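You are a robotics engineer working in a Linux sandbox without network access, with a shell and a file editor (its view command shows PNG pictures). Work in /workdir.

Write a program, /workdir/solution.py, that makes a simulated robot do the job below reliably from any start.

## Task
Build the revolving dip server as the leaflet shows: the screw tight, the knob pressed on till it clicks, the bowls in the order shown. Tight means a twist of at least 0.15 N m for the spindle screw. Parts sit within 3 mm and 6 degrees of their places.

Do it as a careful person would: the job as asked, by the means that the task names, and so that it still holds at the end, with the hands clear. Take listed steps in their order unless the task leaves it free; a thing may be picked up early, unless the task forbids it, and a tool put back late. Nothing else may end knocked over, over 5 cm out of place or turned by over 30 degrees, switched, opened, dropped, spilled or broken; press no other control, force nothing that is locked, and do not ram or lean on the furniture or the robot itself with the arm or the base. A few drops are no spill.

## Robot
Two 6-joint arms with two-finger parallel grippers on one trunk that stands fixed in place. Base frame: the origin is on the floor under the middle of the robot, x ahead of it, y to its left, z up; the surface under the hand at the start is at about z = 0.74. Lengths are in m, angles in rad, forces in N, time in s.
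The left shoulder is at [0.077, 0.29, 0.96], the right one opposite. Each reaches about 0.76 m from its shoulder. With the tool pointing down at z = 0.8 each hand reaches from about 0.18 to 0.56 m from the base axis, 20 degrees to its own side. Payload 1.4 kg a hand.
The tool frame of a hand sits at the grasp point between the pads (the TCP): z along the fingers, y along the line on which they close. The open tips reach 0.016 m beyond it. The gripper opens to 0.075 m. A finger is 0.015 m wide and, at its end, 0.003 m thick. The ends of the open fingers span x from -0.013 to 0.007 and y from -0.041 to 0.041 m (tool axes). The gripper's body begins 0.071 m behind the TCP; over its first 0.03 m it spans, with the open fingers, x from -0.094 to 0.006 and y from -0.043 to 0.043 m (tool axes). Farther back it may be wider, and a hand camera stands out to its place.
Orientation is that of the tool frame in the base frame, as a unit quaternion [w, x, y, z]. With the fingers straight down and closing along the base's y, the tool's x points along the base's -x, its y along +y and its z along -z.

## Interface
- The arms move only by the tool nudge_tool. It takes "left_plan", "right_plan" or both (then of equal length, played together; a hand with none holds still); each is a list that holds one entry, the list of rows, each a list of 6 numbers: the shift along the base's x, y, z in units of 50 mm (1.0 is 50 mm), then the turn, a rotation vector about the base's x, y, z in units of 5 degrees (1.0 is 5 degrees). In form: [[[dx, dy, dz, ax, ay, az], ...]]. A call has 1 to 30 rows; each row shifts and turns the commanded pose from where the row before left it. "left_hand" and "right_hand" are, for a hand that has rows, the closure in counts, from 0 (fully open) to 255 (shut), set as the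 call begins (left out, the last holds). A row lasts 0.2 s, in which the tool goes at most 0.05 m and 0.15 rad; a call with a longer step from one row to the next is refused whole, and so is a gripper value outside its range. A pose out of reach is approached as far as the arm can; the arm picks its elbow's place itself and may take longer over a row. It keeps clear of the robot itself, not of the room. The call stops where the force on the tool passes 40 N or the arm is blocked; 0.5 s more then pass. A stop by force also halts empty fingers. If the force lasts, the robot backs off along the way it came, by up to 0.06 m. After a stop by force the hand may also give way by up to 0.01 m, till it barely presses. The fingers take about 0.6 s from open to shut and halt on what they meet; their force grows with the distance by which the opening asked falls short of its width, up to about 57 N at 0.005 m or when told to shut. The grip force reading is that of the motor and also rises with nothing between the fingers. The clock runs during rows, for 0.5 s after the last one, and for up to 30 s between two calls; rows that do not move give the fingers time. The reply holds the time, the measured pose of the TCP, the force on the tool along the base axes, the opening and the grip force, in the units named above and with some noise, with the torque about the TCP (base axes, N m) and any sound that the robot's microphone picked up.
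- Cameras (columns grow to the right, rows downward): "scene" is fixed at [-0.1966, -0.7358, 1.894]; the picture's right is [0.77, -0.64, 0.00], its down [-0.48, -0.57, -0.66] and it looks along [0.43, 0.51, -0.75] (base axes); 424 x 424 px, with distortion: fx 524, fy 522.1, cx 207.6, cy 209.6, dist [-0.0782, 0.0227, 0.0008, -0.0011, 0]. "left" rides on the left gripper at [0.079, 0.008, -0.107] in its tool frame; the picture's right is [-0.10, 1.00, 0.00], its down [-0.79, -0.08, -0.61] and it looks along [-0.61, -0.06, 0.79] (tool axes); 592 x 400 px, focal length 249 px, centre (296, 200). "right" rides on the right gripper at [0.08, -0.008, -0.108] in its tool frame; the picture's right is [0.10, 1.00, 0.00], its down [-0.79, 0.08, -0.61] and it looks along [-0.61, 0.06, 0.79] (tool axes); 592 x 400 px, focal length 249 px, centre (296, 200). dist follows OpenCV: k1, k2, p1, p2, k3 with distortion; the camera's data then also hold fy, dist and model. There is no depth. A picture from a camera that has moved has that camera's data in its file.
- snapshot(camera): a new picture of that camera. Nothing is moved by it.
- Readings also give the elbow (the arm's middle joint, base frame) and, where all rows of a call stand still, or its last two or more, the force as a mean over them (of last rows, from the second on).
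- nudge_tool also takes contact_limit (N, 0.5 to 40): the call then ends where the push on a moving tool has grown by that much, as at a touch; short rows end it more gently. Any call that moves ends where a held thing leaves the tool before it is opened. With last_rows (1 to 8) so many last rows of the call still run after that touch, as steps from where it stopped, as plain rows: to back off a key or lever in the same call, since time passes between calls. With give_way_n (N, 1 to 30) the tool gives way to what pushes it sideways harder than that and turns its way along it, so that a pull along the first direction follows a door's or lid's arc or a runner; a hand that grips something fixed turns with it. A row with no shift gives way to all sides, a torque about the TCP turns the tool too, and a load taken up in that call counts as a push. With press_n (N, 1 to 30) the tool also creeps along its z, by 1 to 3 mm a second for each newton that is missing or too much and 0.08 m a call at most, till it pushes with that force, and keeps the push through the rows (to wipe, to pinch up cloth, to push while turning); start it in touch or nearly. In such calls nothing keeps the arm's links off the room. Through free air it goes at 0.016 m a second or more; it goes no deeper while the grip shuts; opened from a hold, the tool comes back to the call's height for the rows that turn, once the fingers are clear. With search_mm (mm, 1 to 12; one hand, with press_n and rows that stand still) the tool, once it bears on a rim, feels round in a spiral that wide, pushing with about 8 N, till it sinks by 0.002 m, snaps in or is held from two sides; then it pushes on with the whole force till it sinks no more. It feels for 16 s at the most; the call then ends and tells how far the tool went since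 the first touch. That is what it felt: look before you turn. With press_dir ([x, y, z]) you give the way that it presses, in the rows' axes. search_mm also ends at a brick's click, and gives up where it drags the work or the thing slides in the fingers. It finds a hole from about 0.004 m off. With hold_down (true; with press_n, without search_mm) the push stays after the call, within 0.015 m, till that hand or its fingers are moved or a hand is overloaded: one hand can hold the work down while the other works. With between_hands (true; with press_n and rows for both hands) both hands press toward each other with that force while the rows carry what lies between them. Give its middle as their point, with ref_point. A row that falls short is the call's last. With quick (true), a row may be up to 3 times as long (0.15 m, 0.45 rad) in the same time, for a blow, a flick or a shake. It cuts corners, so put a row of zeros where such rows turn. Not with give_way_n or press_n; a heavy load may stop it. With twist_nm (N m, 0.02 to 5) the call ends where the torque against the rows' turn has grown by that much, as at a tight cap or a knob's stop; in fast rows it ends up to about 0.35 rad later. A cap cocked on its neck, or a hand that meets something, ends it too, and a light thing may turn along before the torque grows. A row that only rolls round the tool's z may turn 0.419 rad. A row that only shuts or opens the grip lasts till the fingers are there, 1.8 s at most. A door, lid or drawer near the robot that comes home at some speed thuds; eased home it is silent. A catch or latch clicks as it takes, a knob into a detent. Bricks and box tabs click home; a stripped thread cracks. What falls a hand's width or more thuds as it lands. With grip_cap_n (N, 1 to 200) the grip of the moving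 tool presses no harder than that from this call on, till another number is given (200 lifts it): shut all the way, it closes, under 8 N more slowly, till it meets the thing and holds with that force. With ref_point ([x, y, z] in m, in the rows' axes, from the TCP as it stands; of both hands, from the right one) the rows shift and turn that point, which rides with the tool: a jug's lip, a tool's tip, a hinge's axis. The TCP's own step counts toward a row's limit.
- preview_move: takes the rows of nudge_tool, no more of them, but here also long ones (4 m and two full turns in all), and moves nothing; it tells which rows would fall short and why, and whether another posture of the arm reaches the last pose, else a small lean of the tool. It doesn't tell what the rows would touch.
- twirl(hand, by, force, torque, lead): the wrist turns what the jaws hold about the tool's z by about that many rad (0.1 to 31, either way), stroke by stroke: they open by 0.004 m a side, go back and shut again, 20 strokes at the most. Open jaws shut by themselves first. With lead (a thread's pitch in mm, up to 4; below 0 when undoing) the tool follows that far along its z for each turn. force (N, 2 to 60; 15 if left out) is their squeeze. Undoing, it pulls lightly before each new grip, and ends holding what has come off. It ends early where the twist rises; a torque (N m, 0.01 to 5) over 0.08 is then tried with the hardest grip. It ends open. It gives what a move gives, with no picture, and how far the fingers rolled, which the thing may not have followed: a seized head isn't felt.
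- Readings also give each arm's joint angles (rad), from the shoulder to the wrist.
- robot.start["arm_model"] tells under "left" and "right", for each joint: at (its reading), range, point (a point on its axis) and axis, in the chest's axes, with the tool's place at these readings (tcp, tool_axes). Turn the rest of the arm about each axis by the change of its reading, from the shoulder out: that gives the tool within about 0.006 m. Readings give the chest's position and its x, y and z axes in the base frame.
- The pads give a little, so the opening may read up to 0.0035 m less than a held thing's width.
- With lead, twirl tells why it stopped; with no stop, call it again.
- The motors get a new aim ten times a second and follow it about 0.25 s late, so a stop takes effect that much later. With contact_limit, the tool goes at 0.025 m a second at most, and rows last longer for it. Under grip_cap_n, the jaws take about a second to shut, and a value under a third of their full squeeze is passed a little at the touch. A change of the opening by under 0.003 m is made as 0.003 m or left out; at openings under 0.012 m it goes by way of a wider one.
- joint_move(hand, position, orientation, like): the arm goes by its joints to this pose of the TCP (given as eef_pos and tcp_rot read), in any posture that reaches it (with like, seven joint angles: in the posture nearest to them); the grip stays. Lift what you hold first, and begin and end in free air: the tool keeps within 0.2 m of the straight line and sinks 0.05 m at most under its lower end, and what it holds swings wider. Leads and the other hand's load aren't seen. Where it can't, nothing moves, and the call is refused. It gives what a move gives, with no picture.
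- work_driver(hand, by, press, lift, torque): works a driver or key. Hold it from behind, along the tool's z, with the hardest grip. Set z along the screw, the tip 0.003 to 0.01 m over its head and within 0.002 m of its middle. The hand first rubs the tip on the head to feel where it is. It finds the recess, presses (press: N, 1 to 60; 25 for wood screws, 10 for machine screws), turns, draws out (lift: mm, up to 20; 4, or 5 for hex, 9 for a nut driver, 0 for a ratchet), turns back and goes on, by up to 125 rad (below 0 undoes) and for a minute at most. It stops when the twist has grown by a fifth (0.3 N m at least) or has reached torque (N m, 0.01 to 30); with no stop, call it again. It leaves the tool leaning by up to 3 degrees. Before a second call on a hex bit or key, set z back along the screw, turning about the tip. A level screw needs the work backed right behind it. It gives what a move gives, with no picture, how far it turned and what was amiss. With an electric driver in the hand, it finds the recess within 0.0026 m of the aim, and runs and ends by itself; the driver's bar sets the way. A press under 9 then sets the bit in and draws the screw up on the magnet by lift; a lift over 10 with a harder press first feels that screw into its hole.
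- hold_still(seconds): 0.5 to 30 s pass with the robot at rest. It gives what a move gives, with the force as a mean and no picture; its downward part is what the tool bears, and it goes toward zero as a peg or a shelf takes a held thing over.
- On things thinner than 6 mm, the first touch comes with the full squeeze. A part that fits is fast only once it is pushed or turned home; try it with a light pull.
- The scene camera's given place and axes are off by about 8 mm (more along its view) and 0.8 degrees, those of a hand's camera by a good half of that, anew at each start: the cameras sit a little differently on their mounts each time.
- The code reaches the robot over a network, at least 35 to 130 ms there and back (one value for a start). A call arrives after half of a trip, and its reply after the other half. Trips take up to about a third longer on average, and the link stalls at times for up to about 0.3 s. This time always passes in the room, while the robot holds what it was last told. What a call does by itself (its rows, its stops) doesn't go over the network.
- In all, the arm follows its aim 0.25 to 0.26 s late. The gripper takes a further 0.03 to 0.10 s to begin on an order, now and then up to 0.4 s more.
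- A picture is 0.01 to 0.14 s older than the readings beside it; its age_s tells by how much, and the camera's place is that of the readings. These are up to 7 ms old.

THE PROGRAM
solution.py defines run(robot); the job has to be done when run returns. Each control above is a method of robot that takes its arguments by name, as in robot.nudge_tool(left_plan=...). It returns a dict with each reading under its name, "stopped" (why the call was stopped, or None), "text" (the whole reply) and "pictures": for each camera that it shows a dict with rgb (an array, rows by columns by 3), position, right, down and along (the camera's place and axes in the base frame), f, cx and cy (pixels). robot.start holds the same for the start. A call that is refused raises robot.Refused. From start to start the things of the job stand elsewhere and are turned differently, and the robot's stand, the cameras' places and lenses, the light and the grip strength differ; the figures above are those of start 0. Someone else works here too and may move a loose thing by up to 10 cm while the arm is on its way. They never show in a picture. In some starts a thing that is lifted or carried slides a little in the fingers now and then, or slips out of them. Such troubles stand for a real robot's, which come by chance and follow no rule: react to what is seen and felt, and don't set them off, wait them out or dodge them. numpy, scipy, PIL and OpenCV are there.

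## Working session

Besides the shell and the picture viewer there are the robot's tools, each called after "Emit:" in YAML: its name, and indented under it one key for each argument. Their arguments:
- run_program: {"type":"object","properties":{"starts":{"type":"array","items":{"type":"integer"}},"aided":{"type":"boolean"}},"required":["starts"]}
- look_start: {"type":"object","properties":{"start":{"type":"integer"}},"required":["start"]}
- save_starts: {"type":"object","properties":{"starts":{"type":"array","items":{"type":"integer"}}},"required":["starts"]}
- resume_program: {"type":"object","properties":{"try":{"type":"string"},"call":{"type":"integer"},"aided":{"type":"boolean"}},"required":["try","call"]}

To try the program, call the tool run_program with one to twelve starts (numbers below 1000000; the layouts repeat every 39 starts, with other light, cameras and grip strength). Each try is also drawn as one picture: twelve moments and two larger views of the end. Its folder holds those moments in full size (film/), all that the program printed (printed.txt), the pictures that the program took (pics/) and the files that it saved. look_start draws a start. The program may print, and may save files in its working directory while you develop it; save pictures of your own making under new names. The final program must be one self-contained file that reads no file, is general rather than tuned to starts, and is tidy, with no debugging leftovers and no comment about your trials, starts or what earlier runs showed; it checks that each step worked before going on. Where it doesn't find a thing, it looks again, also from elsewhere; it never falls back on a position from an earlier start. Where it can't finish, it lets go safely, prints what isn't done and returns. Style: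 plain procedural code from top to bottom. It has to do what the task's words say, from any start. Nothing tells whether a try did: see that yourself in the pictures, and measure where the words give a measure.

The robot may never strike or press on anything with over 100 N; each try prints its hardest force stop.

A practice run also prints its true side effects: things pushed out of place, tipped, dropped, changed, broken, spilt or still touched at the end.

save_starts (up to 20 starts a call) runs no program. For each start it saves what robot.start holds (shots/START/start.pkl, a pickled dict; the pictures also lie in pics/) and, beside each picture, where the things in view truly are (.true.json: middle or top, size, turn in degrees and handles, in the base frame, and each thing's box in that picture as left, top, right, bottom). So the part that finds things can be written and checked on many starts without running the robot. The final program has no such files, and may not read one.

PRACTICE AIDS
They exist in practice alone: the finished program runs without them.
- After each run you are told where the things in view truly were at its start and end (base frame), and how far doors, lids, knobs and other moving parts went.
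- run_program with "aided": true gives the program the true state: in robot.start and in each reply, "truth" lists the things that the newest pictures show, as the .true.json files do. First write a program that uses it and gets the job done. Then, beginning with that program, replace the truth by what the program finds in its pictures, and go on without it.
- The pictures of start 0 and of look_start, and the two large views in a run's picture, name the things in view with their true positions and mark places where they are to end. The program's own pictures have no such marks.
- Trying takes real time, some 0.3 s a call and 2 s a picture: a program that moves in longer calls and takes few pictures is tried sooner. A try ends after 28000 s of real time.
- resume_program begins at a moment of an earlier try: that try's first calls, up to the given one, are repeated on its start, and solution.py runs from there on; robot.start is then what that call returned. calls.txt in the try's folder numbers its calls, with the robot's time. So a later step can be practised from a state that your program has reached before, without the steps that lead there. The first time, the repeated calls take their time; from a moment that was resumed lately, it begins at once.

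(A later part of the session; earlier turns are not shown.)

```bash
cd /workdir && cat src/c_see.py
```

```text
# ---------------------------------------------------------------- pictures and outlines

FINGER = np.array([[-55.1, 2.6, -39.5], [-17.1, 0.1, 3.0], [-4.8, 0, 15.9], [5.8, 0, 15.7], [5.8, 2.6, 15.7],
                   [5.6, 7.5, -10.7], [5.5, 21.5, -43.5]]) / 1000
FINGER_ROOT = np.array([[6, 30, -62], [6, 0, -66], [-75, 0, -66]]) / 1000


def place_camera(view, model):
    """True pose of the camera in a view."""
    p, R = corrected(view.hand, view.q, *view.tool, model)
    return p + R @ (view.mount[0] + model[10:13]), R @ turn(model[13:16]) @ view.mount[1]


def look(hand):
    """Takes a picture with a hand's camera."""
    send(hand, still(1))
    picture = W.robot.snapshot(camera=hand)["pictures"][hand]
    p, R = read_pose(hand)
    axes = np.array([picture["right"], picture["down"], picture["along"]]).T
    view = Bag(hand=hand, q=read_angles(hand), tool=(p, R), width=opening(hand), rgb=picture["rgb"], f=picture["f"],
               mount=(R.T @ (picture["position"] - p), R.T @ axes),
               centre=np.array([picture["cx"] - 0.5, picture["cy"] - 0.5]))
    develop(view)
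    return view


def develop(view):
    """Adds to a view its true camera pose, smoothed pictures and the mask of the hand's own parts."""
    model = W.arm[view.hand].model
    view.eye = place_camera(view, model)
    view.grip = corrected(view.hand, view.q, *view.tool, model)
    view.image = cv2.GaussianBlur(np.sqrt(view.rgb.astype(np.float32) / 255), (0, 0), 0.6)
    view.soft = cv2.GaussianBlur(view.image, (0, 0), 1.0)
    view.hidden = np.zeros(view.rgb.shape[:2], np.uint8)
    view.hidden[275:] = 1
    for side in (-1, 1):
        points = (np.vstack([FINGER, FINGER_ROOT]) + [0, view.width / 2, 0]) * [1, side, 1]
        uv = project(view, view.grip[0] + points @ view.grip[1].T)
        for part in (uv[[0, 1, 2, 3, 4, 5, 8, 9]], uv[[0, 5, 6, 7, 8, 9]]):
            cv2.fillConvexPoly(view.hidden, cv2.convexHull(np.round(part).astype(np.int32)), 1)
    view.hidden = cv2.dilate(view.hidden, np.ones((7, 7), np.uint8))


def project(view, points, eye=None):
    p, R = view.eye if eye is None else eye
    d = (points - p) @ R
    return view.centre + view.f * d[..., :2] / np.maximum(d[..., 2:], 1e-3)


def on_plane(view, uv, z):
    """Where the rays of pixels meet a level plane."""
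    xy = (np.asarray(uv, float) - view.centre) / view.f
    ray = np.concatenate([xy, np.ones_like(xy[..., :1])], -1) @ view.eye[1].T
    return view.eye[0] + ray * (z - view.eye[0][2]) / np.minimum(ray[..., 2:], -1e-3)


def sample(image, uv, method=cv2.INTER_LINEAR):
    grid = np.clip(uv, -9, 999).astype(np.float32).reshape(-1, uv.shape[-2], 2)
    out = cv2.remap(image, grid, None, method, borderMode=cv2.BORDER_REPLICATE)
    return out.reshape(uv.shape[:-1] + image.shape[2:])


def visible(view, uv):
    height, width = view.hidden.shape
    inside = (uv[..., 0] > 2) & (uv[..., 0] < width - 3) & (uv[..., 1] > 2) & (uv[..., 1] < height - 3)
    return inside & (sample(view.hidden, uv, cv2.INTER_NEAREST) == 0)


def find_edges(image, uv, normal, polarity, reach):
    """Offset along each normal, in pixels, of the best edge nearby, and its strength."""
    s = np.arange(-reach - 1, reach + 1.01, 0.5)
    line = sample(image, uv[:, None] + s[:, None] * normal[:, None], cv2.INTER_CUBIC)
    step = line[:, 2:] - line[:, :-2]
    strength = np.linalg.norm(step, axis=2) * (step.sum(2) * polarity[:, None] >= 0)
    s, row = s[1:-1], np.arange(len(uv))
    k = np.argmax((strength * np.exp(-0.5 * (s / reach) ** 2))[:, 1:-1], 1) + 1
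    a, b, c = strength[row, k - 1], strength[row, k], strength[row, k + 1]
    return s[k] + 0.5 * np.clip(0.5 * (a - c) / np.minimum(a - 2 * b + c, -1e-9), -1, 1), b


def silhouette(view, profile, pose):
    """Corners of the outline of a convex turned body, given as (radius, height) pairs."""
    points = pose[0] + np.vstack([circle(r, z, 48) for r, z in profile]) @ pose[1].T
    return points[cv2.convexHull(project(view, points).astype(np.float32), returnPoints=False)[:, 0]]


def covered(uv, corners):
    """Which pixels lie inside a convex outline, or within a pixel of it."""
    along = np.roll(corners, -1, 0) - corners
    normal = np.c_[along[:, 1], -along[:, 0]] / np.maximum(np.linalg.norm(along, axis=1), 1e-9)[:, None]
    return (np.einsum("ijk,jk->ij", uv[:, None] - corners, normal) < 1).all(1)


def outline(view, shape, pose):
    """Points on the edges that a part shows at a pose, their normals in the picture, and their polarity.

    A shape has bodies (convex profiles, the foremost first) and rings (x, y, radius, z, polarity, behind):
    circles on faces that look along its axis, which the bodies hide if behind is set.
    """
    corners = [silhouette(view, profile, pose) for profile in shape.bodies]
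    hulls = [project(view, c) for c in corners]
    points, tangents, signs = [np.zeros((0, 3))], [np.zeros((0, 3))], [np.zeros(0)]
    for i, (c, hull) in enumerate(zip(corners, hulls)):
        length = np.r_[0, np.cumsum(np.linalg.norm(np.roll(hull, -1, 0) - hull, axis=1))]
        s = np.linspace(0, length[-1], int(np.clip(length[-1] / 2.5, 16, 130)), endpoint=False)
        k = np.searchsorted(length, s, "right") - 1
        along = (np.roll(c, -1, 0) - c)[k]
        p = c[k] + along * ((s - length[k]) / (length[k + 1] - length[k]))[:, None]
        keep = np.ones(len(p), bool)
        for other in hulls[:i] + hulls[i + 1:]:
            keep &= ~covered(project(view, p), other)
        points.append(p[keep]), tangents.append(along[keep]), signs.append(np.full(keep.sum(), shape.polarity))
    for x, y, radius, z, polarity, behind in shape.rings:
        facing = 1 if z > 0 else -1
        if facing * ((view.eye[0] - pose[0]) @ pose[1][:, 2] - z) < 0.015:
            continue
        p = pose[0] + circle(radius, z, int(np.clip(radius * 2400, 14, 120)), x, y) @ pose[1].T
        keep = np.ones(len(p), bool)
        for hull in hulls if behind else []:
            keep &= ~covered(project(view, p), hull)
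        along = facing * (np.roll(p, 1, 0) - np.roll(p, -1, 0))
        points.append(p[keep]), tangents.append(along[keep]), signs.append(np.full(keep.sum(), polarity))
    points, tangents = np.vstack(points), np.vstack(tangents)
    uv = project(view, points)
    t = project(view, points + 0.01 * tangents) - uv
    normal = np.c_[t[:, 1], -t[:, 0]] / np.maximum(np.linalg.norm(t, axis=1), 1e-9)[:, None]
    keep = visible(view, uv) if len(uv) else np.zeros(0, bool)
    return points[keep], normal[keep], np.concatenate(signs)[keep]


def edge_jacobian(view, points, normal, pivot):
    """Pixels along the normals for each m of shift and each rad of turn about the pivot."""
    d = (points - view.eye[0]) @ view.eye[1]
    pull = np.c_[normal, -(normal * d[:, :2]).sum(1) / d[:, 2]] * view.f / d[:, 2:] @ view.eye[1].T
    return np.c_[pull, np.cross(points - pivot, pull)]


def fit(view, shape, pose, doubt, reaches=(4, 3, 2, 2, 1.5)):
    """Moves a part's outline onto the picture's edges. Doubt: how far the given pose may be off, by axis."""
    p, R = pose
    prior = 1 / np.asarray(doubt, float) ** 2
    for reach in reaches:
        points, normal, polarity = outline(view, shape, (p, R))
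        if len(points) < 10:
            return Bag(p=pose[0], R=pose[1], score=0.0, count=0, spread=np.asarray(doubt, float))
        offset, strength = find_edges(view.image, project(view, points), normal, polarity, reach)
        J = edge_jacobian(view, points, normal, p)
        moved, step = np.r_[p - pose[0], turn_vector(R @ pose[1].T)], np.zeros(6)
        for scale in (reach, reach / 2, reach / 4, reach / 5):
            weight = np.clip(strength / 0.04, 0, 1) / (1 + ((offset - J @ step) / scale) ** 2) / (0.4 * reach) ** 2
            H = (J.T * weight) @ J + np.diag(prior)
            step = np.linalg.solve(H, (J.T * weight) @ offset - prior * moved)
        p, R = p + step[:3], turn(step[3:]) @ R
    agree = (abs(offset - J @ step) < 0.7) & (strength > 0.015)
    return Bag(p=p, R=R, score=float(agree.mean()), count=int(agree.sum()), spread=np.sqrt(np.diag(np.linalg.inv(H))))


def edge_match(view, shape, pose, shifts):
    """For each shift of a part, how well its outline lies on edges of the picture."""
    points, normal, polarity = outline(view, shape, pose)
    if len(points) < 10:
        return np.zeros(len(shifts))
    uv = project(view, points + shifts[:, None])
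    step = sample(view.soft, uv + normal) - sample(view.soft, uv - normal)
    strength = np.linalg.norm(step, axis=2) * (step.sum(2) * polarity >= 0)
    return (np.sqrt(np.minimum(strength, 0.15)) * visible(view, uv)).mean(1)


def lattice(span, pitch, heights=(0.0,)):
    s = np.arange(-span, span + pitch / 2, pitch)
    return np.stack(np.meshgrid(s, s, heights), -1).reshape(-1, 3)


def plan_view(view, xs, ys, z):
    """The picture laid out on a level grid, and where on it the camera sees."""
    grid = np.stack(np.broadcast_arrays(xs[:, None], ys[None, :], z), -1)
    uv = project(view, grid)
    steep = np.linalg.norm(grid - view.eye[0], axis=2) < 2.3 * (view.eye[0][2] - z)
    return sample(view.rgb, uv).astype(np.float32) + 4, visible(view, uv) & steep
```

```bash
cd /workdir && cat src/d_cal.py
```

```text
# ---------------------------------------------------------------- calibration on the server base

BASE_FACE, SPINDLE_TOP = 0.021, 0.064
POCKETS = [0.070 * heading(k * np.pi / 3) for k in range(6)]
BASE_RIM = Bag(bodies=[[(0.1, 0.0), (0.1, BASE_FACE)]], rings=[], polarity=1)
BASE_POCKETS = Bag(bodies=[], rings=[(p[0], p[1], 0.0112, BASE_FACE, 1, False) for p in POCKETS], polarity=1)
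BASE = Bag(bodies=BASE_RIM.bodies, rings=BASE_POCKETS.rings + [(0, 0, 0.0068, SPINDLE_TOP, -1, False)], polarity=1)

# an arm's errors in mrad and mm: six joint offsets, four sags, the camera's mount (six), the stand's shift and lean
MODEL_MEAN = np.array([0, 8, 0, 0, 0, 0, 4, 5, 9, 6, 0, 0, 0, 0, 0, 0, 0, 0, 0, -1, -12]) / 1000
MODEL_DOUBT = np.array([15, 20, 20, 60, 25, 35, 7, 7, 9, 6, 4, 3, 4.5, 5, 5, 5, 15, 4, 5, 5, 8]) / 1000
MOUNT = slice(10, 16)


def calibrate_mount(hand, view):
    """Finds how the camera sits on the hand from the outline of the open fingers."""
    points, tangents = [], []
    for side in (-1, 1):
        corners = (FINGER + [0, view.width / 2, 0]) * [1, side, 1]
        for a, b, count in zip(corners, corners[1:], (16, 6, 5, 2, 14, 14)):
            points += [a + (b - a) * (i + 0.5) / count for i in range(count)]
            tangents += [side * 1e-4 * unit(b - a)] * count
    points, tangents = np.array(points), np.array(tangents)

    def seen(x):
        eye = view.mount[0] + x[:3], turn(x[3:]) @ view.mount[1]
        uv = project(view, points, eye)
        t = project(view, points + tangents, eye) - uv
        return uv, np.c_[t[:, 1], -t[:, 0]] / np.linalg.norm(t, axis=1)[:, None]

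    shifts = lattice(0.012, 0.001, np.arange(-0.012, 0.0121, 0.002))
    uv, normal = project(view, points - shifts[:, None], view.mount), seen(np.zeros(6))[1]
    light = cv2.GaussianBlur(np.log(view.image.sum(2) + 0.1), (0, 0), 1.5)
    contrast = np.clip(sample(light, uv + normal) - sample(light, uv - normal), -0.25, 0.25)
    x = np.r_[shifts[contrast.sum(1).argmax()], 0, 0, 0]
    for reach in (4, 3, 2, 2):
        uv, normal = seen(x)
        offset, strength = find_edges(view.image, uv, normal, np.ones(len(uv)), reach)
        goal, weight = uv + offset[:, None] * normal, np.clip(strength / 0.1, 0, 1) / 0.4
        result = least_squares(lambda x: np.r_[((seen(x)[0] - goal) * normal).sum(1) * weight, x / MODEL_DOUBT[MOUNT]],
                               x, loss="soft_l1", x_scale=1e-3)
        x = result.x
    if np.mean((abs(offset) < 0.7) & (strength > 0.04)) < 0.7:
        return False
    arm = W.arm[hand]
    arm.mount, arm.mount_weight = x, np.linalg.cholesky(result.jac.T @ result.jac).T
    arm.model[MOUNT] = x
    develop(view)
    return True


def spot_base(view):
    """Rough place of the dark round base in a picture, or None."""
    xs, ys = np.arange(0.1, 0.85, 0.004), np.arange(-0.4, 0.5, 0.004)
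    rgb, seen = plan_view(view, xs, ys, TABLE + BASE_FACE)
    if seen.sum() < 500:
        return None
    light = rgb.sum(2)
    brown = (light < 0.68 * np.percentile(light[seen], 80)) & (rgb[..., 0] > 1.1 * rgb[..., 1]) & seen
    core, collar = disc(22), disc(33, 28)
    share = average(seen, core)
    match = average(brown, core) / (share + 0.1) - average(brown, collar) / (average(seen, collar) + 0.1)
    i, j = np.unravel_index(np.argmax(match), match.shape)
    return np.array([xs[i], ys[j], TABLE]) if match[i, j] > 0.55 else None


def fit_base(view, p, span=0.03):
    """Full pose of the empty base as this picture has it, or None."""
    shifts = lattice(span, 0.002, span * np.array([-0.7, -0.35, 0, 0.35, 0.7]))
    p = p + shifts[edge_match(view, BASE_RIM, (p, np.eye(3)), shifts).argmax()]
    rim = fit(view, BASE_RIM, (p, np.eye(3)), [0.02] * 3 + [span, span, 1e-3], (8, 6, 4, 3))
    shifts, yaws = lattice(0.006, 0.0015), np.arange(0, 60, 2) * DEG
    match = np.array([edge_match(view, BASE_POCKETS, (rim.p, rim.R @ rz(a)), shifts) for a in yaws])
    i, j = np.unravel_index(match.argmax(), match.shape)
    found = fit(view, BASE, (rim.p + shifts[j] / 2, rim.R @ rz(yaws[i])), [0.02] * 3 + [0.1] * 3, (6, 4, 3, 2, 2, 1.5))
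    return found if found.score > 0.6 and found.count > 130 else None


def update_models():
    """Fits both arms' errors and the base's place to all sightings of the base and of landmarks."""
    def misfit(x):
        models, out = {"left": x[:21], "right": x[21:42]}, []
        for view, p, R in W.sightings:
            eye = place_camera(view, models[view.hand])
            yaw = np.arctan2(*(eye[1] @ R)[1::-1, 0])
            out += [(eye[0] + eye[1] @ p - [x[42], x[43], TABLE]) / 0.001,
                    turn_vector(eye[1] @ R @ rz(wrap(yaw - x[44], np.pi / 3) - yaw)) / 0.004]
        views = {id(view): view for mark in W.landmarks for view, _, _ in mark}
        eyes = {key: place_camera(view, models[view.hand]) for key, view in views.items()}
        for mark in W.landmarks:
            rays = [(eyes[id(view)][0], eyes[id(view)][1] @ ray, z) for view, ray, z in mark]
            hits = np.array([p + d * (z - p[2]) / d[2] for p, d, z in rays])[:, :2]
            out.append((hits - hits.mean(0)).ravel() / 0.0015)
        for hand, model in models.items():
            out += [np.delete((model - MODEL_MEAN) / MODEL_DOUBT, MOUNT),
                    W.arm[hand].mount_weight @ (model[MOUNT] - W.arm[hand].mount)]
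        return np.concatenate(out)

    start = np.r_[W.arm["left"].model, W.arm["right"].model, W.base[:2], W.base_yaw]
    x = least_squares(misfit, start, x_scale=0.01, max_nfev=10, loss="soft_l1", f_scale=3).x
    W.arm["left"].model, W.arm["right"].model = x[:21], x[21:42]
    W.base, W.base_yaw = at_height(x[42:44], TABLE), x[44]


def add_sighting(view, found):
    p, R = view.eye
    W.sightings.append((view, R.T @ (found.p - p), R.T @ found.R))
    update_models()


def viewpoint(target, distance, yaw, tilt):
    """Tool pose that shows a point in the clear part of the picture, above the fingers."""
    R = attitude(yaw, tilt)
    return target - R @ (distance * np.array([-0.35, 0, 0.937]) + [0.079, 0, -0.107]), R


def overlook(hand, target, distance, veer=0.0, least_tilt=0.0):
    """Takes a picture of a point from as steeply above as the arm can, high over all things."""
    for back in (0, 0.03, 0.06, 0.1, 0.15, 0.2):
        aim = target - back * heading(bearing(hand, target))
        for tilt in np.arange(least_tilt, 36 * DEG, 5 * DEG):
            p, R = viewpoint(aim, distance, bearing(hand, target) + veer, tilt)
            p[2] = max(p[2], 0.89)
            if slack(hand, p, R) > 0 and p[0] > 0.17 and p[0] - 0.1 * R[0, 2] + 0.08 * R[0, 0] > 0.12:
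                travel(hand, p, R)
                return look(hand)
    return None


def find_base():
    """Looks about with each hand in turn till the base is seen whole."""
    for x, y in ((0.46, 0.05), (0.58, 0.05), (0.36, 0.05), (0.5, 0.2), (0.5, -0.1)):
        for hand in SIDE:
            target = np.array([x, y, TABLE])
            for _ in range(2):
                view = overlook(hand, target, 0.3)
                target = spot_base(view) if view else None
                found = fit_base(view, target) if target is not None else None
                if found:
                    W.base, W.base_yaw = found.p, np.arctan2(found.R[1, 0], found.R[0, 0])
                    add_sighting(view, found)
                    return hand
                if target is None:
                    break
    raise Unfinished("the server base was not found")


def calibrate_arm(hand, stations):
    """Looks at the base from several sides to learn where the hand truly is."""
    good = 0
    for distance, veer, tilt in stations:
        view = overlook(hand, W.base + 0.02 * UP, distance, veer * DEG, tilt * DEG)
        if view is None:
            continue
        known = sum(s[0].hand == hand for s in W.sightings) > 1
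        guess = W.base if known else spot_base(view)
        found = fit_base(view, guess, 0.016 if known else 0.03) if guess is not None else None
        if found:
            add_sighting(view, found)
            good += 1
    if good < 2:
        raise Unfinished(f"the {hand} arm could not be calibrated on the base")


def begin(robot):
    """Parks both hands and calibrates their cameras."""
    W.robot, W.reply, W.sightings, W.landmarks = robot, robot.start, [], []
    W.ground, W.loose, W.fitted, W.top = None, [], [], None
    W.arm = {hand: Bag(command=read_pose(hand), model=MODEL_MEAN.copy(), lag=LAG, held=None, parked=False,
                       mount=np.zeros(6), mount_weight=np.diag(1 / MODEL_DOUBT[MOUNT])) for hand in SIDE}
    for hand in SIDE:
        park(hand)
    for hand in SIDE:
        for x in (0.42, 0.5, 0.36):
            view = overlook(hand, np.array([x, 0.3 * SIDE[hand], TABLE]), 0.3)
            if view and calibrate_mount(hand, view):
                break
        else:
            raise Unfinished(f"the {hand} fingers were not made out")
```

```bash
cd /workdir && cat src/e_find.py
```

```text
# ---------------------------------------------------------------- finding the parts

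def turned(bodies, rings=(), polarity=0):
    """A shape from measures in mm; its rings are centred: (radius, height, polarity, behind)."""
    return Bag(bodies=[[(r / 1000, z / 1000) for r, z in body] for body in bodies], polarity=polarity,
               rings=[(0, 0, r / 1000, z / 1000, sign, behind) for r, z, sign, behind in rings])


RECESSES = [0.080 * heading(-k * 0.4 * np.pi) for k in range(5)]
TOP_FACE = 0.0135
TOP = turned([], [(115, 1000 * TOP_FACE, 0, False), (23.9, 17.7, 0, False), (11.2, 31, 1, False)])
TOP.rings += [(p[0], p[1], 0.0214, TOP_FACE, 0, False) for p in RECESSES]

# rests: the ways a part can lie, as the lean of its axis in degrees and the height of its foot's middle
KINDS = {
    "glide": Bag(count=6, colour="white", radius=0.0109, height=0.021, rests=[(0, 0), (90, 0.0109)],
                 shape=turned([[(10.9, 0), (10.9, 16.6)]], [(5.4, 17.05, 1, False)])),
    "bush": Bag(count=1, colour="brass", radius=0.0108, height=0.046, rests=[(0, 0), (90, 0.0108)],
                shape=turned([[(10.8, 0), (10.8, 45.8)]], [(7.05, 45.8, 1, False), (7.05, 0, 1, False)])),
    "washer": Bag(count=1, colour="white", radius=0.0148, height=0.009, rests=[(0, 0)],
                  shape=turned([[(14.6, 8.9), (14.6, 9)]], [(4, 9, 1, False)])),
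    "screw": Bag(count=1, colour="steel", radius=0.0064, height=0.026, rests=[(0, 0), (79, 0.0029), (180, 0.026)],
                 shape=turned([[(6.2, 18.2), (6.2, 26)], [(1.5, 0), (3.45, 1.5), (3.45, 18.2)]], polarity=1)),
    "knob": Bag(count=1, colour="brown", radius=0.024, height=0.0425, rests=[(0, 0)],
                shape=turned([[(23.8, 0), (23.8, 31), (20.5, 36), (14, 40), (4, 42.5)]], polarity=1)),
    "bowl": Bag(count=5, colour="wood", radius=0.027, height=0.030, rests=[(0, 0)],
                shape=turned([[(19.4, 0), (23.4, 8), (26.3, 19), (26.6, 30)]], [(23.5, 30, 1, False)])),
}


def hues(view):
    """Pinkness, warmth and brightness of each pixel, as logarithms."""
    red, green, blue = np.moveaxis(np.log(cv2.GaussianBlur(view.rgb.astype(np.float32), (0, 0), 0.9) + 4), 2, 0)
    return (red + blue) / 2 - green, (red - blue) / 2, green


def learn_tint(hand, views):
    """Takes the boards' colour in this hand's camera as the measure for all other colours."""
    found = []
    for view in views:
        pink, warm, light = hues(view)
        board = (pink < -0.03) & (pink > -0.16) & (abs(warm - 0.02) < 0.1) & (light > 4.5) & (view.hidden == 0)
        found.append(np.c_[pink[board], warm[board]])
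    W.arm[hand].tint = np.median(np.vstack(found), 0)


def colours(view):
    """Masks of the pixels that have each material's colour."""
    if not hasattr(view, "masks"):
        pink, warm, light = hues(view)
        pink, warm = pink - W.arm[view.hand].tint[0], warm - W.arm[view.hand].tint[1]
        board = (abs(warm) < 0.1) & (abs(pink + 0.02) < 0.048)
        table = (abs(warm - 0.2) < 0.1) & (abs(pink - 0.002) < 0.047)
        red, green, blue = np.moveaxis(cv2.blur(view.rgb, (3, 3)).astype(int), 2, 0)
        glare = np.maximum(red, green) > 228
        table |= glare & (red > green + 2) & (blue < red - 30) & (blue > 130)
        ground = ((board | table) & (view.hidden == 0) & (light > 4.0)).astype(np.float32)
        light = light - (cv2.blur(light * ground, (71, 71)) + 0.05) / (cv2.blur(ground, (71, 71)) + 0.01)
        brass = (pink < -0.11) & (warm > 0.25)
        masks = dict(board=board & (light > -0.8) & ~glare, table=table & (light > -0.8), glare=glare,
                     bare=(board | table) & (light > -0.8), brass=brass, blue=warm < -0.22,
                     white=(abs(warm) < 0.11) & (pink > 0.028) & (light > -0.65) & ~table,
                     steel=(abs(warm) < 0.11) & ((light < -0.45) | (pink > 0.03)),
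                     brown=(abs(pink - 0.115) < 0.07) & (abs(warm - 0.19) < 0.11),
                     wood=((pink > 0.05) & (warm > 0.07) | (warm > 0.29) | (light < -1.2)) & (pink > -0.14) & ~table)
        view.masks = {name: mask.astype(np.float32) for name, mask in masks.items()}
    return view.masks


def layer(view, name, z):
    """A colour mask laid out on the table's grid at a height, and where the camera sees that grid."""
    grid = np.stack(np.broadcast_arrays(GRID_X[:, None], GRID_Y[None, :], z), -1)
    uv = project(view, grid)
    seen = visible(view, uv) & (np.linalg.norm(grid - view.eye[0], axis=2) < 1.9 * (view.eye[0][2] - z))
    return sample(colours(view)[name], uv) * seen, seen


def resting(kind, middle, ground, rest, yaw):
    """Pose of a part that rests on the ground with its middle over a point."""
    R = rz(yaw) @ ry(rest[0] * DEG)
    return at_height(middle - R[:, 2] * KINDS[kind].height / 2, ground + rest[1]), R


def middle_of(part):
    return part.p + part.R[:, 2] * KINDS[part.kind].height / 2


def colour_match(view, kind, pose, shifts):
    """For each shift of a part, how well its colour fills its outline and ends there."""
    shape = KINDS[kind].shape
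    points, normal, _ = outline(view, Bag(bodies=shape.bodies, rings=[], polarity=0), pose)
    if len(points) < 10:
        return np.zeros(len(shifts))
    mask = colours(view)[KINDS[kind].colour]
    uv = project(view, points + shifts[:, None])
    step = normal * (0.5 + 0.002 * view.f / ((pose[0] - view.eye[0]) @ view.eye[1][:, 2]))
    inside = uv - step * max(1, KINDS[kind].radius / 0.01)
    return ((sample(mask, inside) - sample(mask, uv + step)) * visible(view, uv)).mean(1)


def settle(view, kind, poses, span):
    """The best fit of a part near any of some poses; its merit tells how sure that is."""
    shape, shifts = KINDS[kind].shape, lattice(span, max(0.001, span / 5))
    match = np.array([colour_match(view, kind, pose, shifts) + 2 * edge_match(view, shape, pose, shifts) for pose in poses])
    i, j = np.unravel_index(match.argmax(), match.shape)
    found = fit(view, shape, (poses[i][0] + shifts[j], poses[i][1]), [0.003, 0.003, 0.001, 0.01, 0.01, 0.15], (3, 2, 1.5))
    found.kind, found.view = kind, view
    found.merit = (found.score + colour_match(view, kind, (found.p, found.R), np.zeros((1, 3)))[0]) / 2
    return found


def peaks(values, least, gap):
    """Places on the table's grid where values are highest within a gap."""
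    places, values = [], values.copy()
    while values.max() > least and len(places) < 14:
        i, j = np.unravel_index(values.argmax(), values.shape)
        places.append(np.array([GRID_X[i], GRID_Y[j], 0.0]))
        cv2.circle(values, (int(j), int(i)), int(gap / CELL), 0, -1)
    return places


def detect(view, kind, region):
    """All likely parts of a kind that a picture shows within a region of the table's grid."""
    spec, found = KINDS[kind], []
    level = MAT + (0.005 if kind == "screw" else spec.height / 2)
    mask = layer(view, spec.colour, level)[0]
    radius = spec.radius / CELL
    blobs = average(mask, disc(radius)) - 0.7 * average(mask, disc(2.2 * radius + 2, 1.6 * radius + 1))
    for spot in peaks(blobs * region, 0.3, 1.7 * spec.radius + 0.004):
        spot, trials = at_height(spot, level), []
        ground = float(cell(W.ground, spot))
        for rest in spec.rests:
            lift = 0.006 if kind == "washer" else 0.0
            z = middle_of(Bag(kind=kind, **dict(zip("pR", resting(kind, spot, ground + lift, rest, 0)))))[2]
            middle = on_plane(view, project(view, spot), z)
            yaws = np.arange(0, 360 if kind == "screw" else 180, 20) * DEG if 0 < rest[0] < 180 else [0]
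            trials.append(settle(view, kind, [resting(kind, middle, ground + lift, rest, a) for a in yaws], 0.004 + spec.height / 5))
        found.append(max(trials, key=lambda t: t.merit))
    return found


def share(views, name, z):
    """In what share of the pictures each cell of the table's grid has a colour."""
    masks, seen = zip(*[layer(view, name, z) for view in views])
    return sum(masks) / np.maximum(sum(seen), 1)


def map_table(views):
    """Maps the two boards, the bare patches and the blue key."""
    area = (abs(GRID_X[:, None] - W.base[0]) < 0.32) & (abs(GRID_Y - W.base[1]) < 0.62)
    board = share(views, "board", MAT) / (1.05 - share(views, "glare", MAT))
    W.ground = np.full(board.shape, TABLE, np.float32)
    for side in (-1, 1):
        cells = grown(grown((board > 0.6) & area & (side * (GRID_Y - W.base[1]) > 0), -0.0075), 0.0075)
        count, labels, stats, _ = cv2.connectedComponentsWithStats(cells.astype(np.uint8))
        if count > 1:
            largest = labels == 1 + stats[1:, 4].argmax()
            touching = np.unique(labels[cells & grown(grown(largest, 0.06), 0.06)])
            corners = cv2.boxPoints(cv2.minAreaRect(cv2.findNonZero(np.isin(labels, touching).astype(np.uint8))))
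            cv2.fillConvexPoly(W.ground, np.round(corners).astype(np.int32), MAT)
    W.bare = np.where(W.ground > TABLE + 0.001, board > 0.4, share(views, "bare", TABLE) > 0.45) & area
    W.key = grown(grown((share(views, "blue", 0.837) > 0.5) & area, -0.004), 0.008)
    W.region = grown(grown(grown(W.bare, -0.005), 0.045), -0.03) | (W.ground > TABLE + 0.001)


def gather(kind, views, region, gap):
    """Parts of a kind on which the pictures agree, the surest first."""
    found = [f for view in views for f in detect(view, kind, region) if f.merit > 0.5 and f.count >= 12]
    parts = []
    while found:
        best = max(found, key=lambda f: f.merit * min(f.count, 30))
        group = [f for f in found if apart(middle_of(f), middle_of(best)) < gap]
        found = [f for f in found if apart(middle_of(f), middle_of(best)) >= gap]
        votes = [sum((g.merit - 0.45) * g.count for g in group if abs(g.R[2, 2] - f.R[2, 2]) < 0.1) for f in group]
        same = [f for f, vote in zip(group, votes) if vote == max(votes)]
        best = max(same, key=lambda f: f.merit * f.count)
        merits = sorted([f.merit for f in group] + [0.5], reverse=True)
        parts.append(Bag(kind=kind, p=best.p, R=best.R, merit=(merits[0] + merits[1]) / 2, seen=same))
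    return sorted(parts, key=lambda part: -part.merit)


def take_stock(views, region, wanted, gap=0.012):
    """The loose parts in a region; where two claim the same place, the surer one has it."""
    parts = []
    for part in sorted((part for kind in KINDS for part in gather(kind, views, region, gap)), key=lambda part: -part.merit):
        room = all(apart(middle_of(part), middle_of(other)) > 0.8 * (KINDS[part.kind].radius + KINDS[other.kind].radius)
                   for other in parts)
        if room and part.merit > 0.58 and sum(other.kind == part.kind for other in parts) < wanted[part.kind]:
            parts.append(part)
    return parts


def note_landmarks(parts):
    """Upright parts that several pictures show tie those pictures together."""
    for part in parts:
        seen = [f for f in part.seen if f.merit > 0.68 and f.count > 20]
        if part.kind in ("glide", "bowl", "washer") and part.R[2, 2] > 0.9 and len(seen) > 1:
            rise = 0.8 * KINDS[part.kind].height
            level = (0.755 if part.kind == "washer" else float(cell(W.ground, part.p))) + rise
            W.landmarks.append([(f.view, f.view.eye[1].T @ (f.p + rise * UP - f.view.eye[0]), level) for f in seen])


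def fit_top(view, p, span):
    """Full pose of the round top as this picture has it, or None."""
    rim = Bag(bodies=[], rings=TOP.rings[:3], polarity=0)
    shifts = lattice(span, 0.002)
    p = p + shifts[edge_match(view, rim, (p, np.eye(3)), shifts).argmax()]
    shifts, yaws = lattice(0.004, 0.002), np.arange(0, 72, 2) * DEG
    match = np.array([edge_match(view, TOP, (p, rz(a)), shifts) for a in yaws])
    i, j = np.unravel_index(match.argmax(), match.shape)
    found = fit(view, TOP, (p + shifts[j], rz(yaws[i])), [0.006, 0.006, 0.004, 0.02, 0.02, 0.05])
    return found if found.score > 0.42 and found.count > 70 else None


def find_top(views):
    """The top as a pale disc on the left board, or None."""
    pale = share(views, "table", MAT + TOP_FACE)
    match = average(pale, disc(44)) - 0.6 * average(pale, disc(52, 48))
    for spot in peaks(match * grown(W.ground > TABLE + 0.001, 0.02), 0.35, 0.05)[:3]:
        fits = [found for found in (fit_top(view, at_height(spot, MAT), 0.024) for view in views) if found]
        if fits:
            best = max(fits, key=lambda found: found.count * found.score)
            return Bag(kind="top", p=at_height(best.p, MAT), R=best.R, merit=best.score)
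    return None
```

```bash
cd /workdir && cat src/dev.py; cat src/x5.py; cat det.py; cat off.py
```

```text
# ---- development logging
import pickle, time, traceback
LOG = []
NOTES = []
def note(*a):
    with np.printoptions(precision=4, suppress=True, linewidth=200):
        NOTES.append('[%d] ' % getattr(W.robot, 'n', 0) + ' '.join(('%.4f' % x) if isinstance(x, float) else str(x) for x in a))
def extra(r): return [x for x in r['text'].split('\n') if not x.startswith(('left_','right_','t:','chest','right joints','left joints','stops so far','stopped in row'))]
class Spy:
    def __init__(s, robot): s.r = robot; s.start = robot.start; s.Refused = robot.Refused; s.n = 0; s.truth = robot.start.get('truth')
    def __getattr__(s, name):
        def call(**k):
            r = getattr(s.r, name)(**k); s.n += 1
            if r.get('truth'): s.truth = r['truth']
            LOG.append(dict(n=s.n, call=name, args=k, r={a: b for a, b in r.items() if a not in ('pictures', 'text')}, extra=extra(r)))
            if name != 'snapshot' and (extra(r) or r['stopped']): note(name, str(r['stopped']).replace('; the commanded pose is now the measured one', ''), extra(r))
            return r
        return call
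VIEWS = []
_look = look
def look(hand):
    v = _look(hand)
    d = {k: getattr(v, k) for k in ('hand', 'q', 'tool', 'width', 'f', 'mount', 'centre')}
    d.update(n=W.robot.n, model=W.arm[hand].model.copy(), truth=W.robot.truth, tag=getattr(W, 'tag', ''), held=getattr(W.arm[hand], 'held', None))
    VIEWS.append(d); v.n = W.robot.n
    return v
def true(name): return [t for t in W.robot.truth if name in t['name']]
def dev_run(robot, job):
    t0 = time.time()
    try:
        job(Spy(robot))
    except Exception:
        note(traceback.format_exc()); print(traceback.format_exc()[-900:])
    finally:
        note('real time', time.time() - t0)
        open('notes.txt', 'w').write('\n'.join(NOTES) + '\n')
        pickle.dump(dict(log=LOG, views=VIEWS, truth0=robot.start.get('truth'), models={h: W.arm[h].model for h in SIDE},
                         sightings=[(v.n, p, R, k) for v, p, R, k in getattr(W, 'sightings', [])],
                         mounts={h: (W.arm[h].mount, W.arm[h].mount_weight) for h in SIDE}), open('log.pkl', 'wb'))
def pin_base():
    """dev only: refit models with the base pinned to its true place"""
    t = true('base')[0]
    def misfit(x):
        models = {"left": x[:16], "right": x[16:32]}; out = []
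        for view, p, R, place in W.sightings:
            eye = place_camera(view, models[view.hand]); Rb = eye[1] @ R
            out += [(eye[0] + eye[1] @ p - [*t['centre'][:2], TABLE]) / 0.001, np.r_[Rb[:2, 2], wrap(np.arctan2(Rb[1, 0], Rb[0, 0]) - x[32], np.pi / 3)] / 0.004]
        for hand, model in models.items():
            arm = W.arm[hand]
            out += [(model - MODEL_MEAN)[:10] / MODEL_DOUBT[:10], arm.mount_weight @ (model[10:] - arm.mount)]
        return np.concatenate(out + [[wrap(x[32] - t['yaw'] * DEG, np.pi / 3) / .005]])
    x = least_squares(misfit, np.r_[W.arm["left"].model, W.arm["right"].model, t['yaw'] * DEG], x_scale=0.01).x
    W.arm["left"].model, W.arm["right"].model = x[:16], x[16:32]
    W.base, W.base_yaw = at_height(t['centre'], TABLE), x[32]
def save_state(name='state.pkl'):
    pickle.dump(dict(arm={h: dict(vars(W.arm[h])) for h in SIDE}, base=W.base, yaw=W.base_yaw), open(name, 'wb'))
def st(hand, label):
    p, R = tool_pose(hand)
    note(label, hand, (p * 1e3).round(1), 'F', W.reply[hand + '_force'], 'w', opening(hand), 'gf', W.reply[hand + '_finger_force'])
def restore(robot, text):
    S = pickle.loads(text)
    W.robot, W.reply, W.sightings, W.places = robot, robot.start, [], []
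    if 'left_eef_pos' not in W.reply: W.reply = robot.hold_still(seconds=.5)
    W.arm = {h: Bag(**S['arm'][h]) for h in SIDE}
    for h in SIDE: W.arm[h].command = read_pose(h); W.arm[h].trail = np.zeros(3)
    W.base, W.base_yaw = S['base'], S['yaw']
def job(robot):
    W.tag = 'begin'; begin(robot)
    W.tag = 'find'; first = find_base()
    for h in (first, [k for k in SIDE if k != first][0]):
        W.tag = 'cal'
        calibrate_arm(h, [(.25, 0, 0), (.22, 60, 0), (.22, -60, 0), (.24, 0, 30), (.2, -30, 10)])
        W.tag = 'survey'
        for x, y in ((.6, .15), (.43, .15), (.26, .15), (.26, .41), (.43, .41), (.6, .41)):
            target = np.array([x, y * SIDE[h], TABLE])
            overlook(h, target, .36, -bearing(h, target))
        park(h)
    note(W.base, true('base'))
def run(robot): dev_run(robot, job)
from off import *
import time
def kind_of(t): return t['name'].split()[-1]
def setup(r):
    D=load(r); D['T']=world(D); vs={d['n']:d for d in D['views']}
    W.sightings=[(Bag(**vs[s[0]]),s[1],s[2]) for s in D['sightings']]; W.landmarks=[]
    v,p,R=W.sightings[0]; e=place_camera(v,D['models'][v.hand]); W.base=e[0]+e[1]@p; W.base_yaw=np.arctan2(*(e[1]@R)[1::-1,0])
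    update_models(); D['models']={h:W.arm[h].model for h in SIDE}
    D['V']=[getview(D,d) for d in D['views'] if d['tag']=='survey']
    for h in SIDE: learn_tint(h,[v for v in D['V'] if v.hand==h])
    return D
def survey_off(D):
    V=D['V']; want={k:s.count for k,s in KINDS.items()}
    map_table(V); note_landmarks(take_stock(V,W.region,want,.016)); update_models()
    for v in V: develop(v)
    map_table(V); P=take_stock(V,W.region,want); top=find_top(V)
    return P,top
if __name__=='__main__':
  S={}
  for r in sorted(os.path.basename(r) for a in sys.argv[1:] for r in glob.glob('runs/'+a)):
    D=setup(r); t0=time.time(); P,top=survey_off(D); T=D['T']; b=[t for t in T if kind_of(t)=='base'][0]; off=np.array(b['centre'])-W.base
    msg=[];E=[]
    for t in T:
        k=kind_of(t)
        if k in KINDS or k=='top':
            c=[p for p in P+[top] if p and p.kind==k and apart((middle_of(p) if k!='top' else p.p)+off,t['centre'])<.02]
            if not c: msg.append('MISS '+k+str(t['centre'])); continue
            p=c[0]; p.ok=1; p.name=t['name']; E.append((middle_of(p) if k!='top' else p.p)+off-t['centre'])
            if abs(np.degrees(np.arccos(p.R[2,2].clip(-1,1)))-t['tilt'])>20: msg.append('REST '+k)
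            if norm(E[-1][:2])>.007: msg.append('%s off %s'%(k,(E[-1][:2]*1e3).round()))
            if p.merit<.7: msg.append('%s %.2f'%(k,p.merit))
    msg+=['FALSE %s %.2f %s'%(p.kind,p.merit,p.p.round(3)) for p in P if not hasattr(p,'ok')]
    print(r,'%.0fs'%(time.time()-t0),'err %.1f %.1f'%tuple(np.percentile(np.linalg.norm(np.array(E)[:,:2],axis=1),[50,100])*1e3),msg)
    S[r]=dict(parts=[Bag(kind=p.kind,p=p.p,R=p.R,name=getattr(p,'name','')) for p in P+[top] if p],models={h:W.arm[h].model for h in SIDE},**{k:getattr(W,k) for k in('base','base_yaw','ground','bare','key','region')})
  pickle.dump(S,open('v/stock_%s.pkl'%sys.argv[1][:3],'wb'))
import glob,pickle,os,sys
for _f in sorted(glob.glob('/workdir/src/[a-h]_*.py')): exec(compile(open(_f).read(),_f,'exec'))
from mont import mont
np.set_printoptions(precision=4,suppress=True,linewidth=190)
def load(run):
    run=glob.glob(f'/workdir/runs/{run}')[0]
    D=pickle.load(open(run+'/log.pkl','rb')); D['run']=run
    files=[f for f in sorted(glob.glob(run+'/pics/*.png'),key=lambda f:int(os.path.basename(f).split('_')[0])) if not os.path.basename(f).startswith('000')]
    files=files[len(files)-len(D['views']):]
    for d,f in zip(D['views'],files): d['file']=f
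    D['models']={h:np.r_[m,np.zeros(21-len(m))] for h,m in D['models'].items()}
    W.arm={h:Bag(model=D['models'][h],mount=D['mounts'][h][0],mount_weight=D['mounts'][h][1],held=None) for h in SIDE}
    return D
def getview(D,d,model=None):
    v=Bag(**d); v.rgb=cv2.imread(d['file'])[...,::-1].copy()
    W.arm[v.hand].model=D['models'][v.hand] if model is None else model
    develop(v); return v
def draw(v,items,s=2,box=None,col=(0,255,0)):
    im=np.ascontiguousarray(v.rgb[...,::-1]); x0=y0=0
    if box is not None:
        x0,y0=max(0,int(box[0])),max(0,int(box[1])); im=im[y0:int(box[3]),x0:int(box[2])]
    im=cv2.resize(im,None,fx=s,fy=s,interpolation=cv2.INTER_CUBIC)
    for shape,pose in items:
        P=outline(v,shape,pose)[0]
        for u in project(v,P): cv2.circle(im,tuple(np.round((u-[x0,y0]+.5)*s-.5).astype(int).tolist()),0 if s<3 else 1,col,-1)
    return im
def world(D):
    """all true things seen in a run (static survey runs), in the program's frame"""
    th={}
    for d in [dict(truth=D['truth0'])]+D['views']:
        for t in d['truth'] or []: th[(t['name'],tuple(np.round(t['centre'],2)))]=t
    return list(th.values())
def pinned(D):
    """models with the base pinned to truth"""
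    vs={d['n']:d for d in D['views']}
    W.sightings=[(Bag(**vs[n]),p,R,k) for n,p,R,k in D['sightings']]
    W.robot=Bag(truth=[t for t in world(D) if 'base' in t['name']])
    for h in SIDE: W.arm[h].model=D['models'][h]
    pin_base(); D['models']={h:W.arm[h].model for h in SIDE}; D['base']=W.base; D['yaw']=W.base_yaw
_s=open('/workdir/src/dev.py').read(); exec(_s[_s.index('def true('):_s.index('def dev_run')]); exec(_s[_s.index('def pin_base'):_s.index('def save_state')])
```

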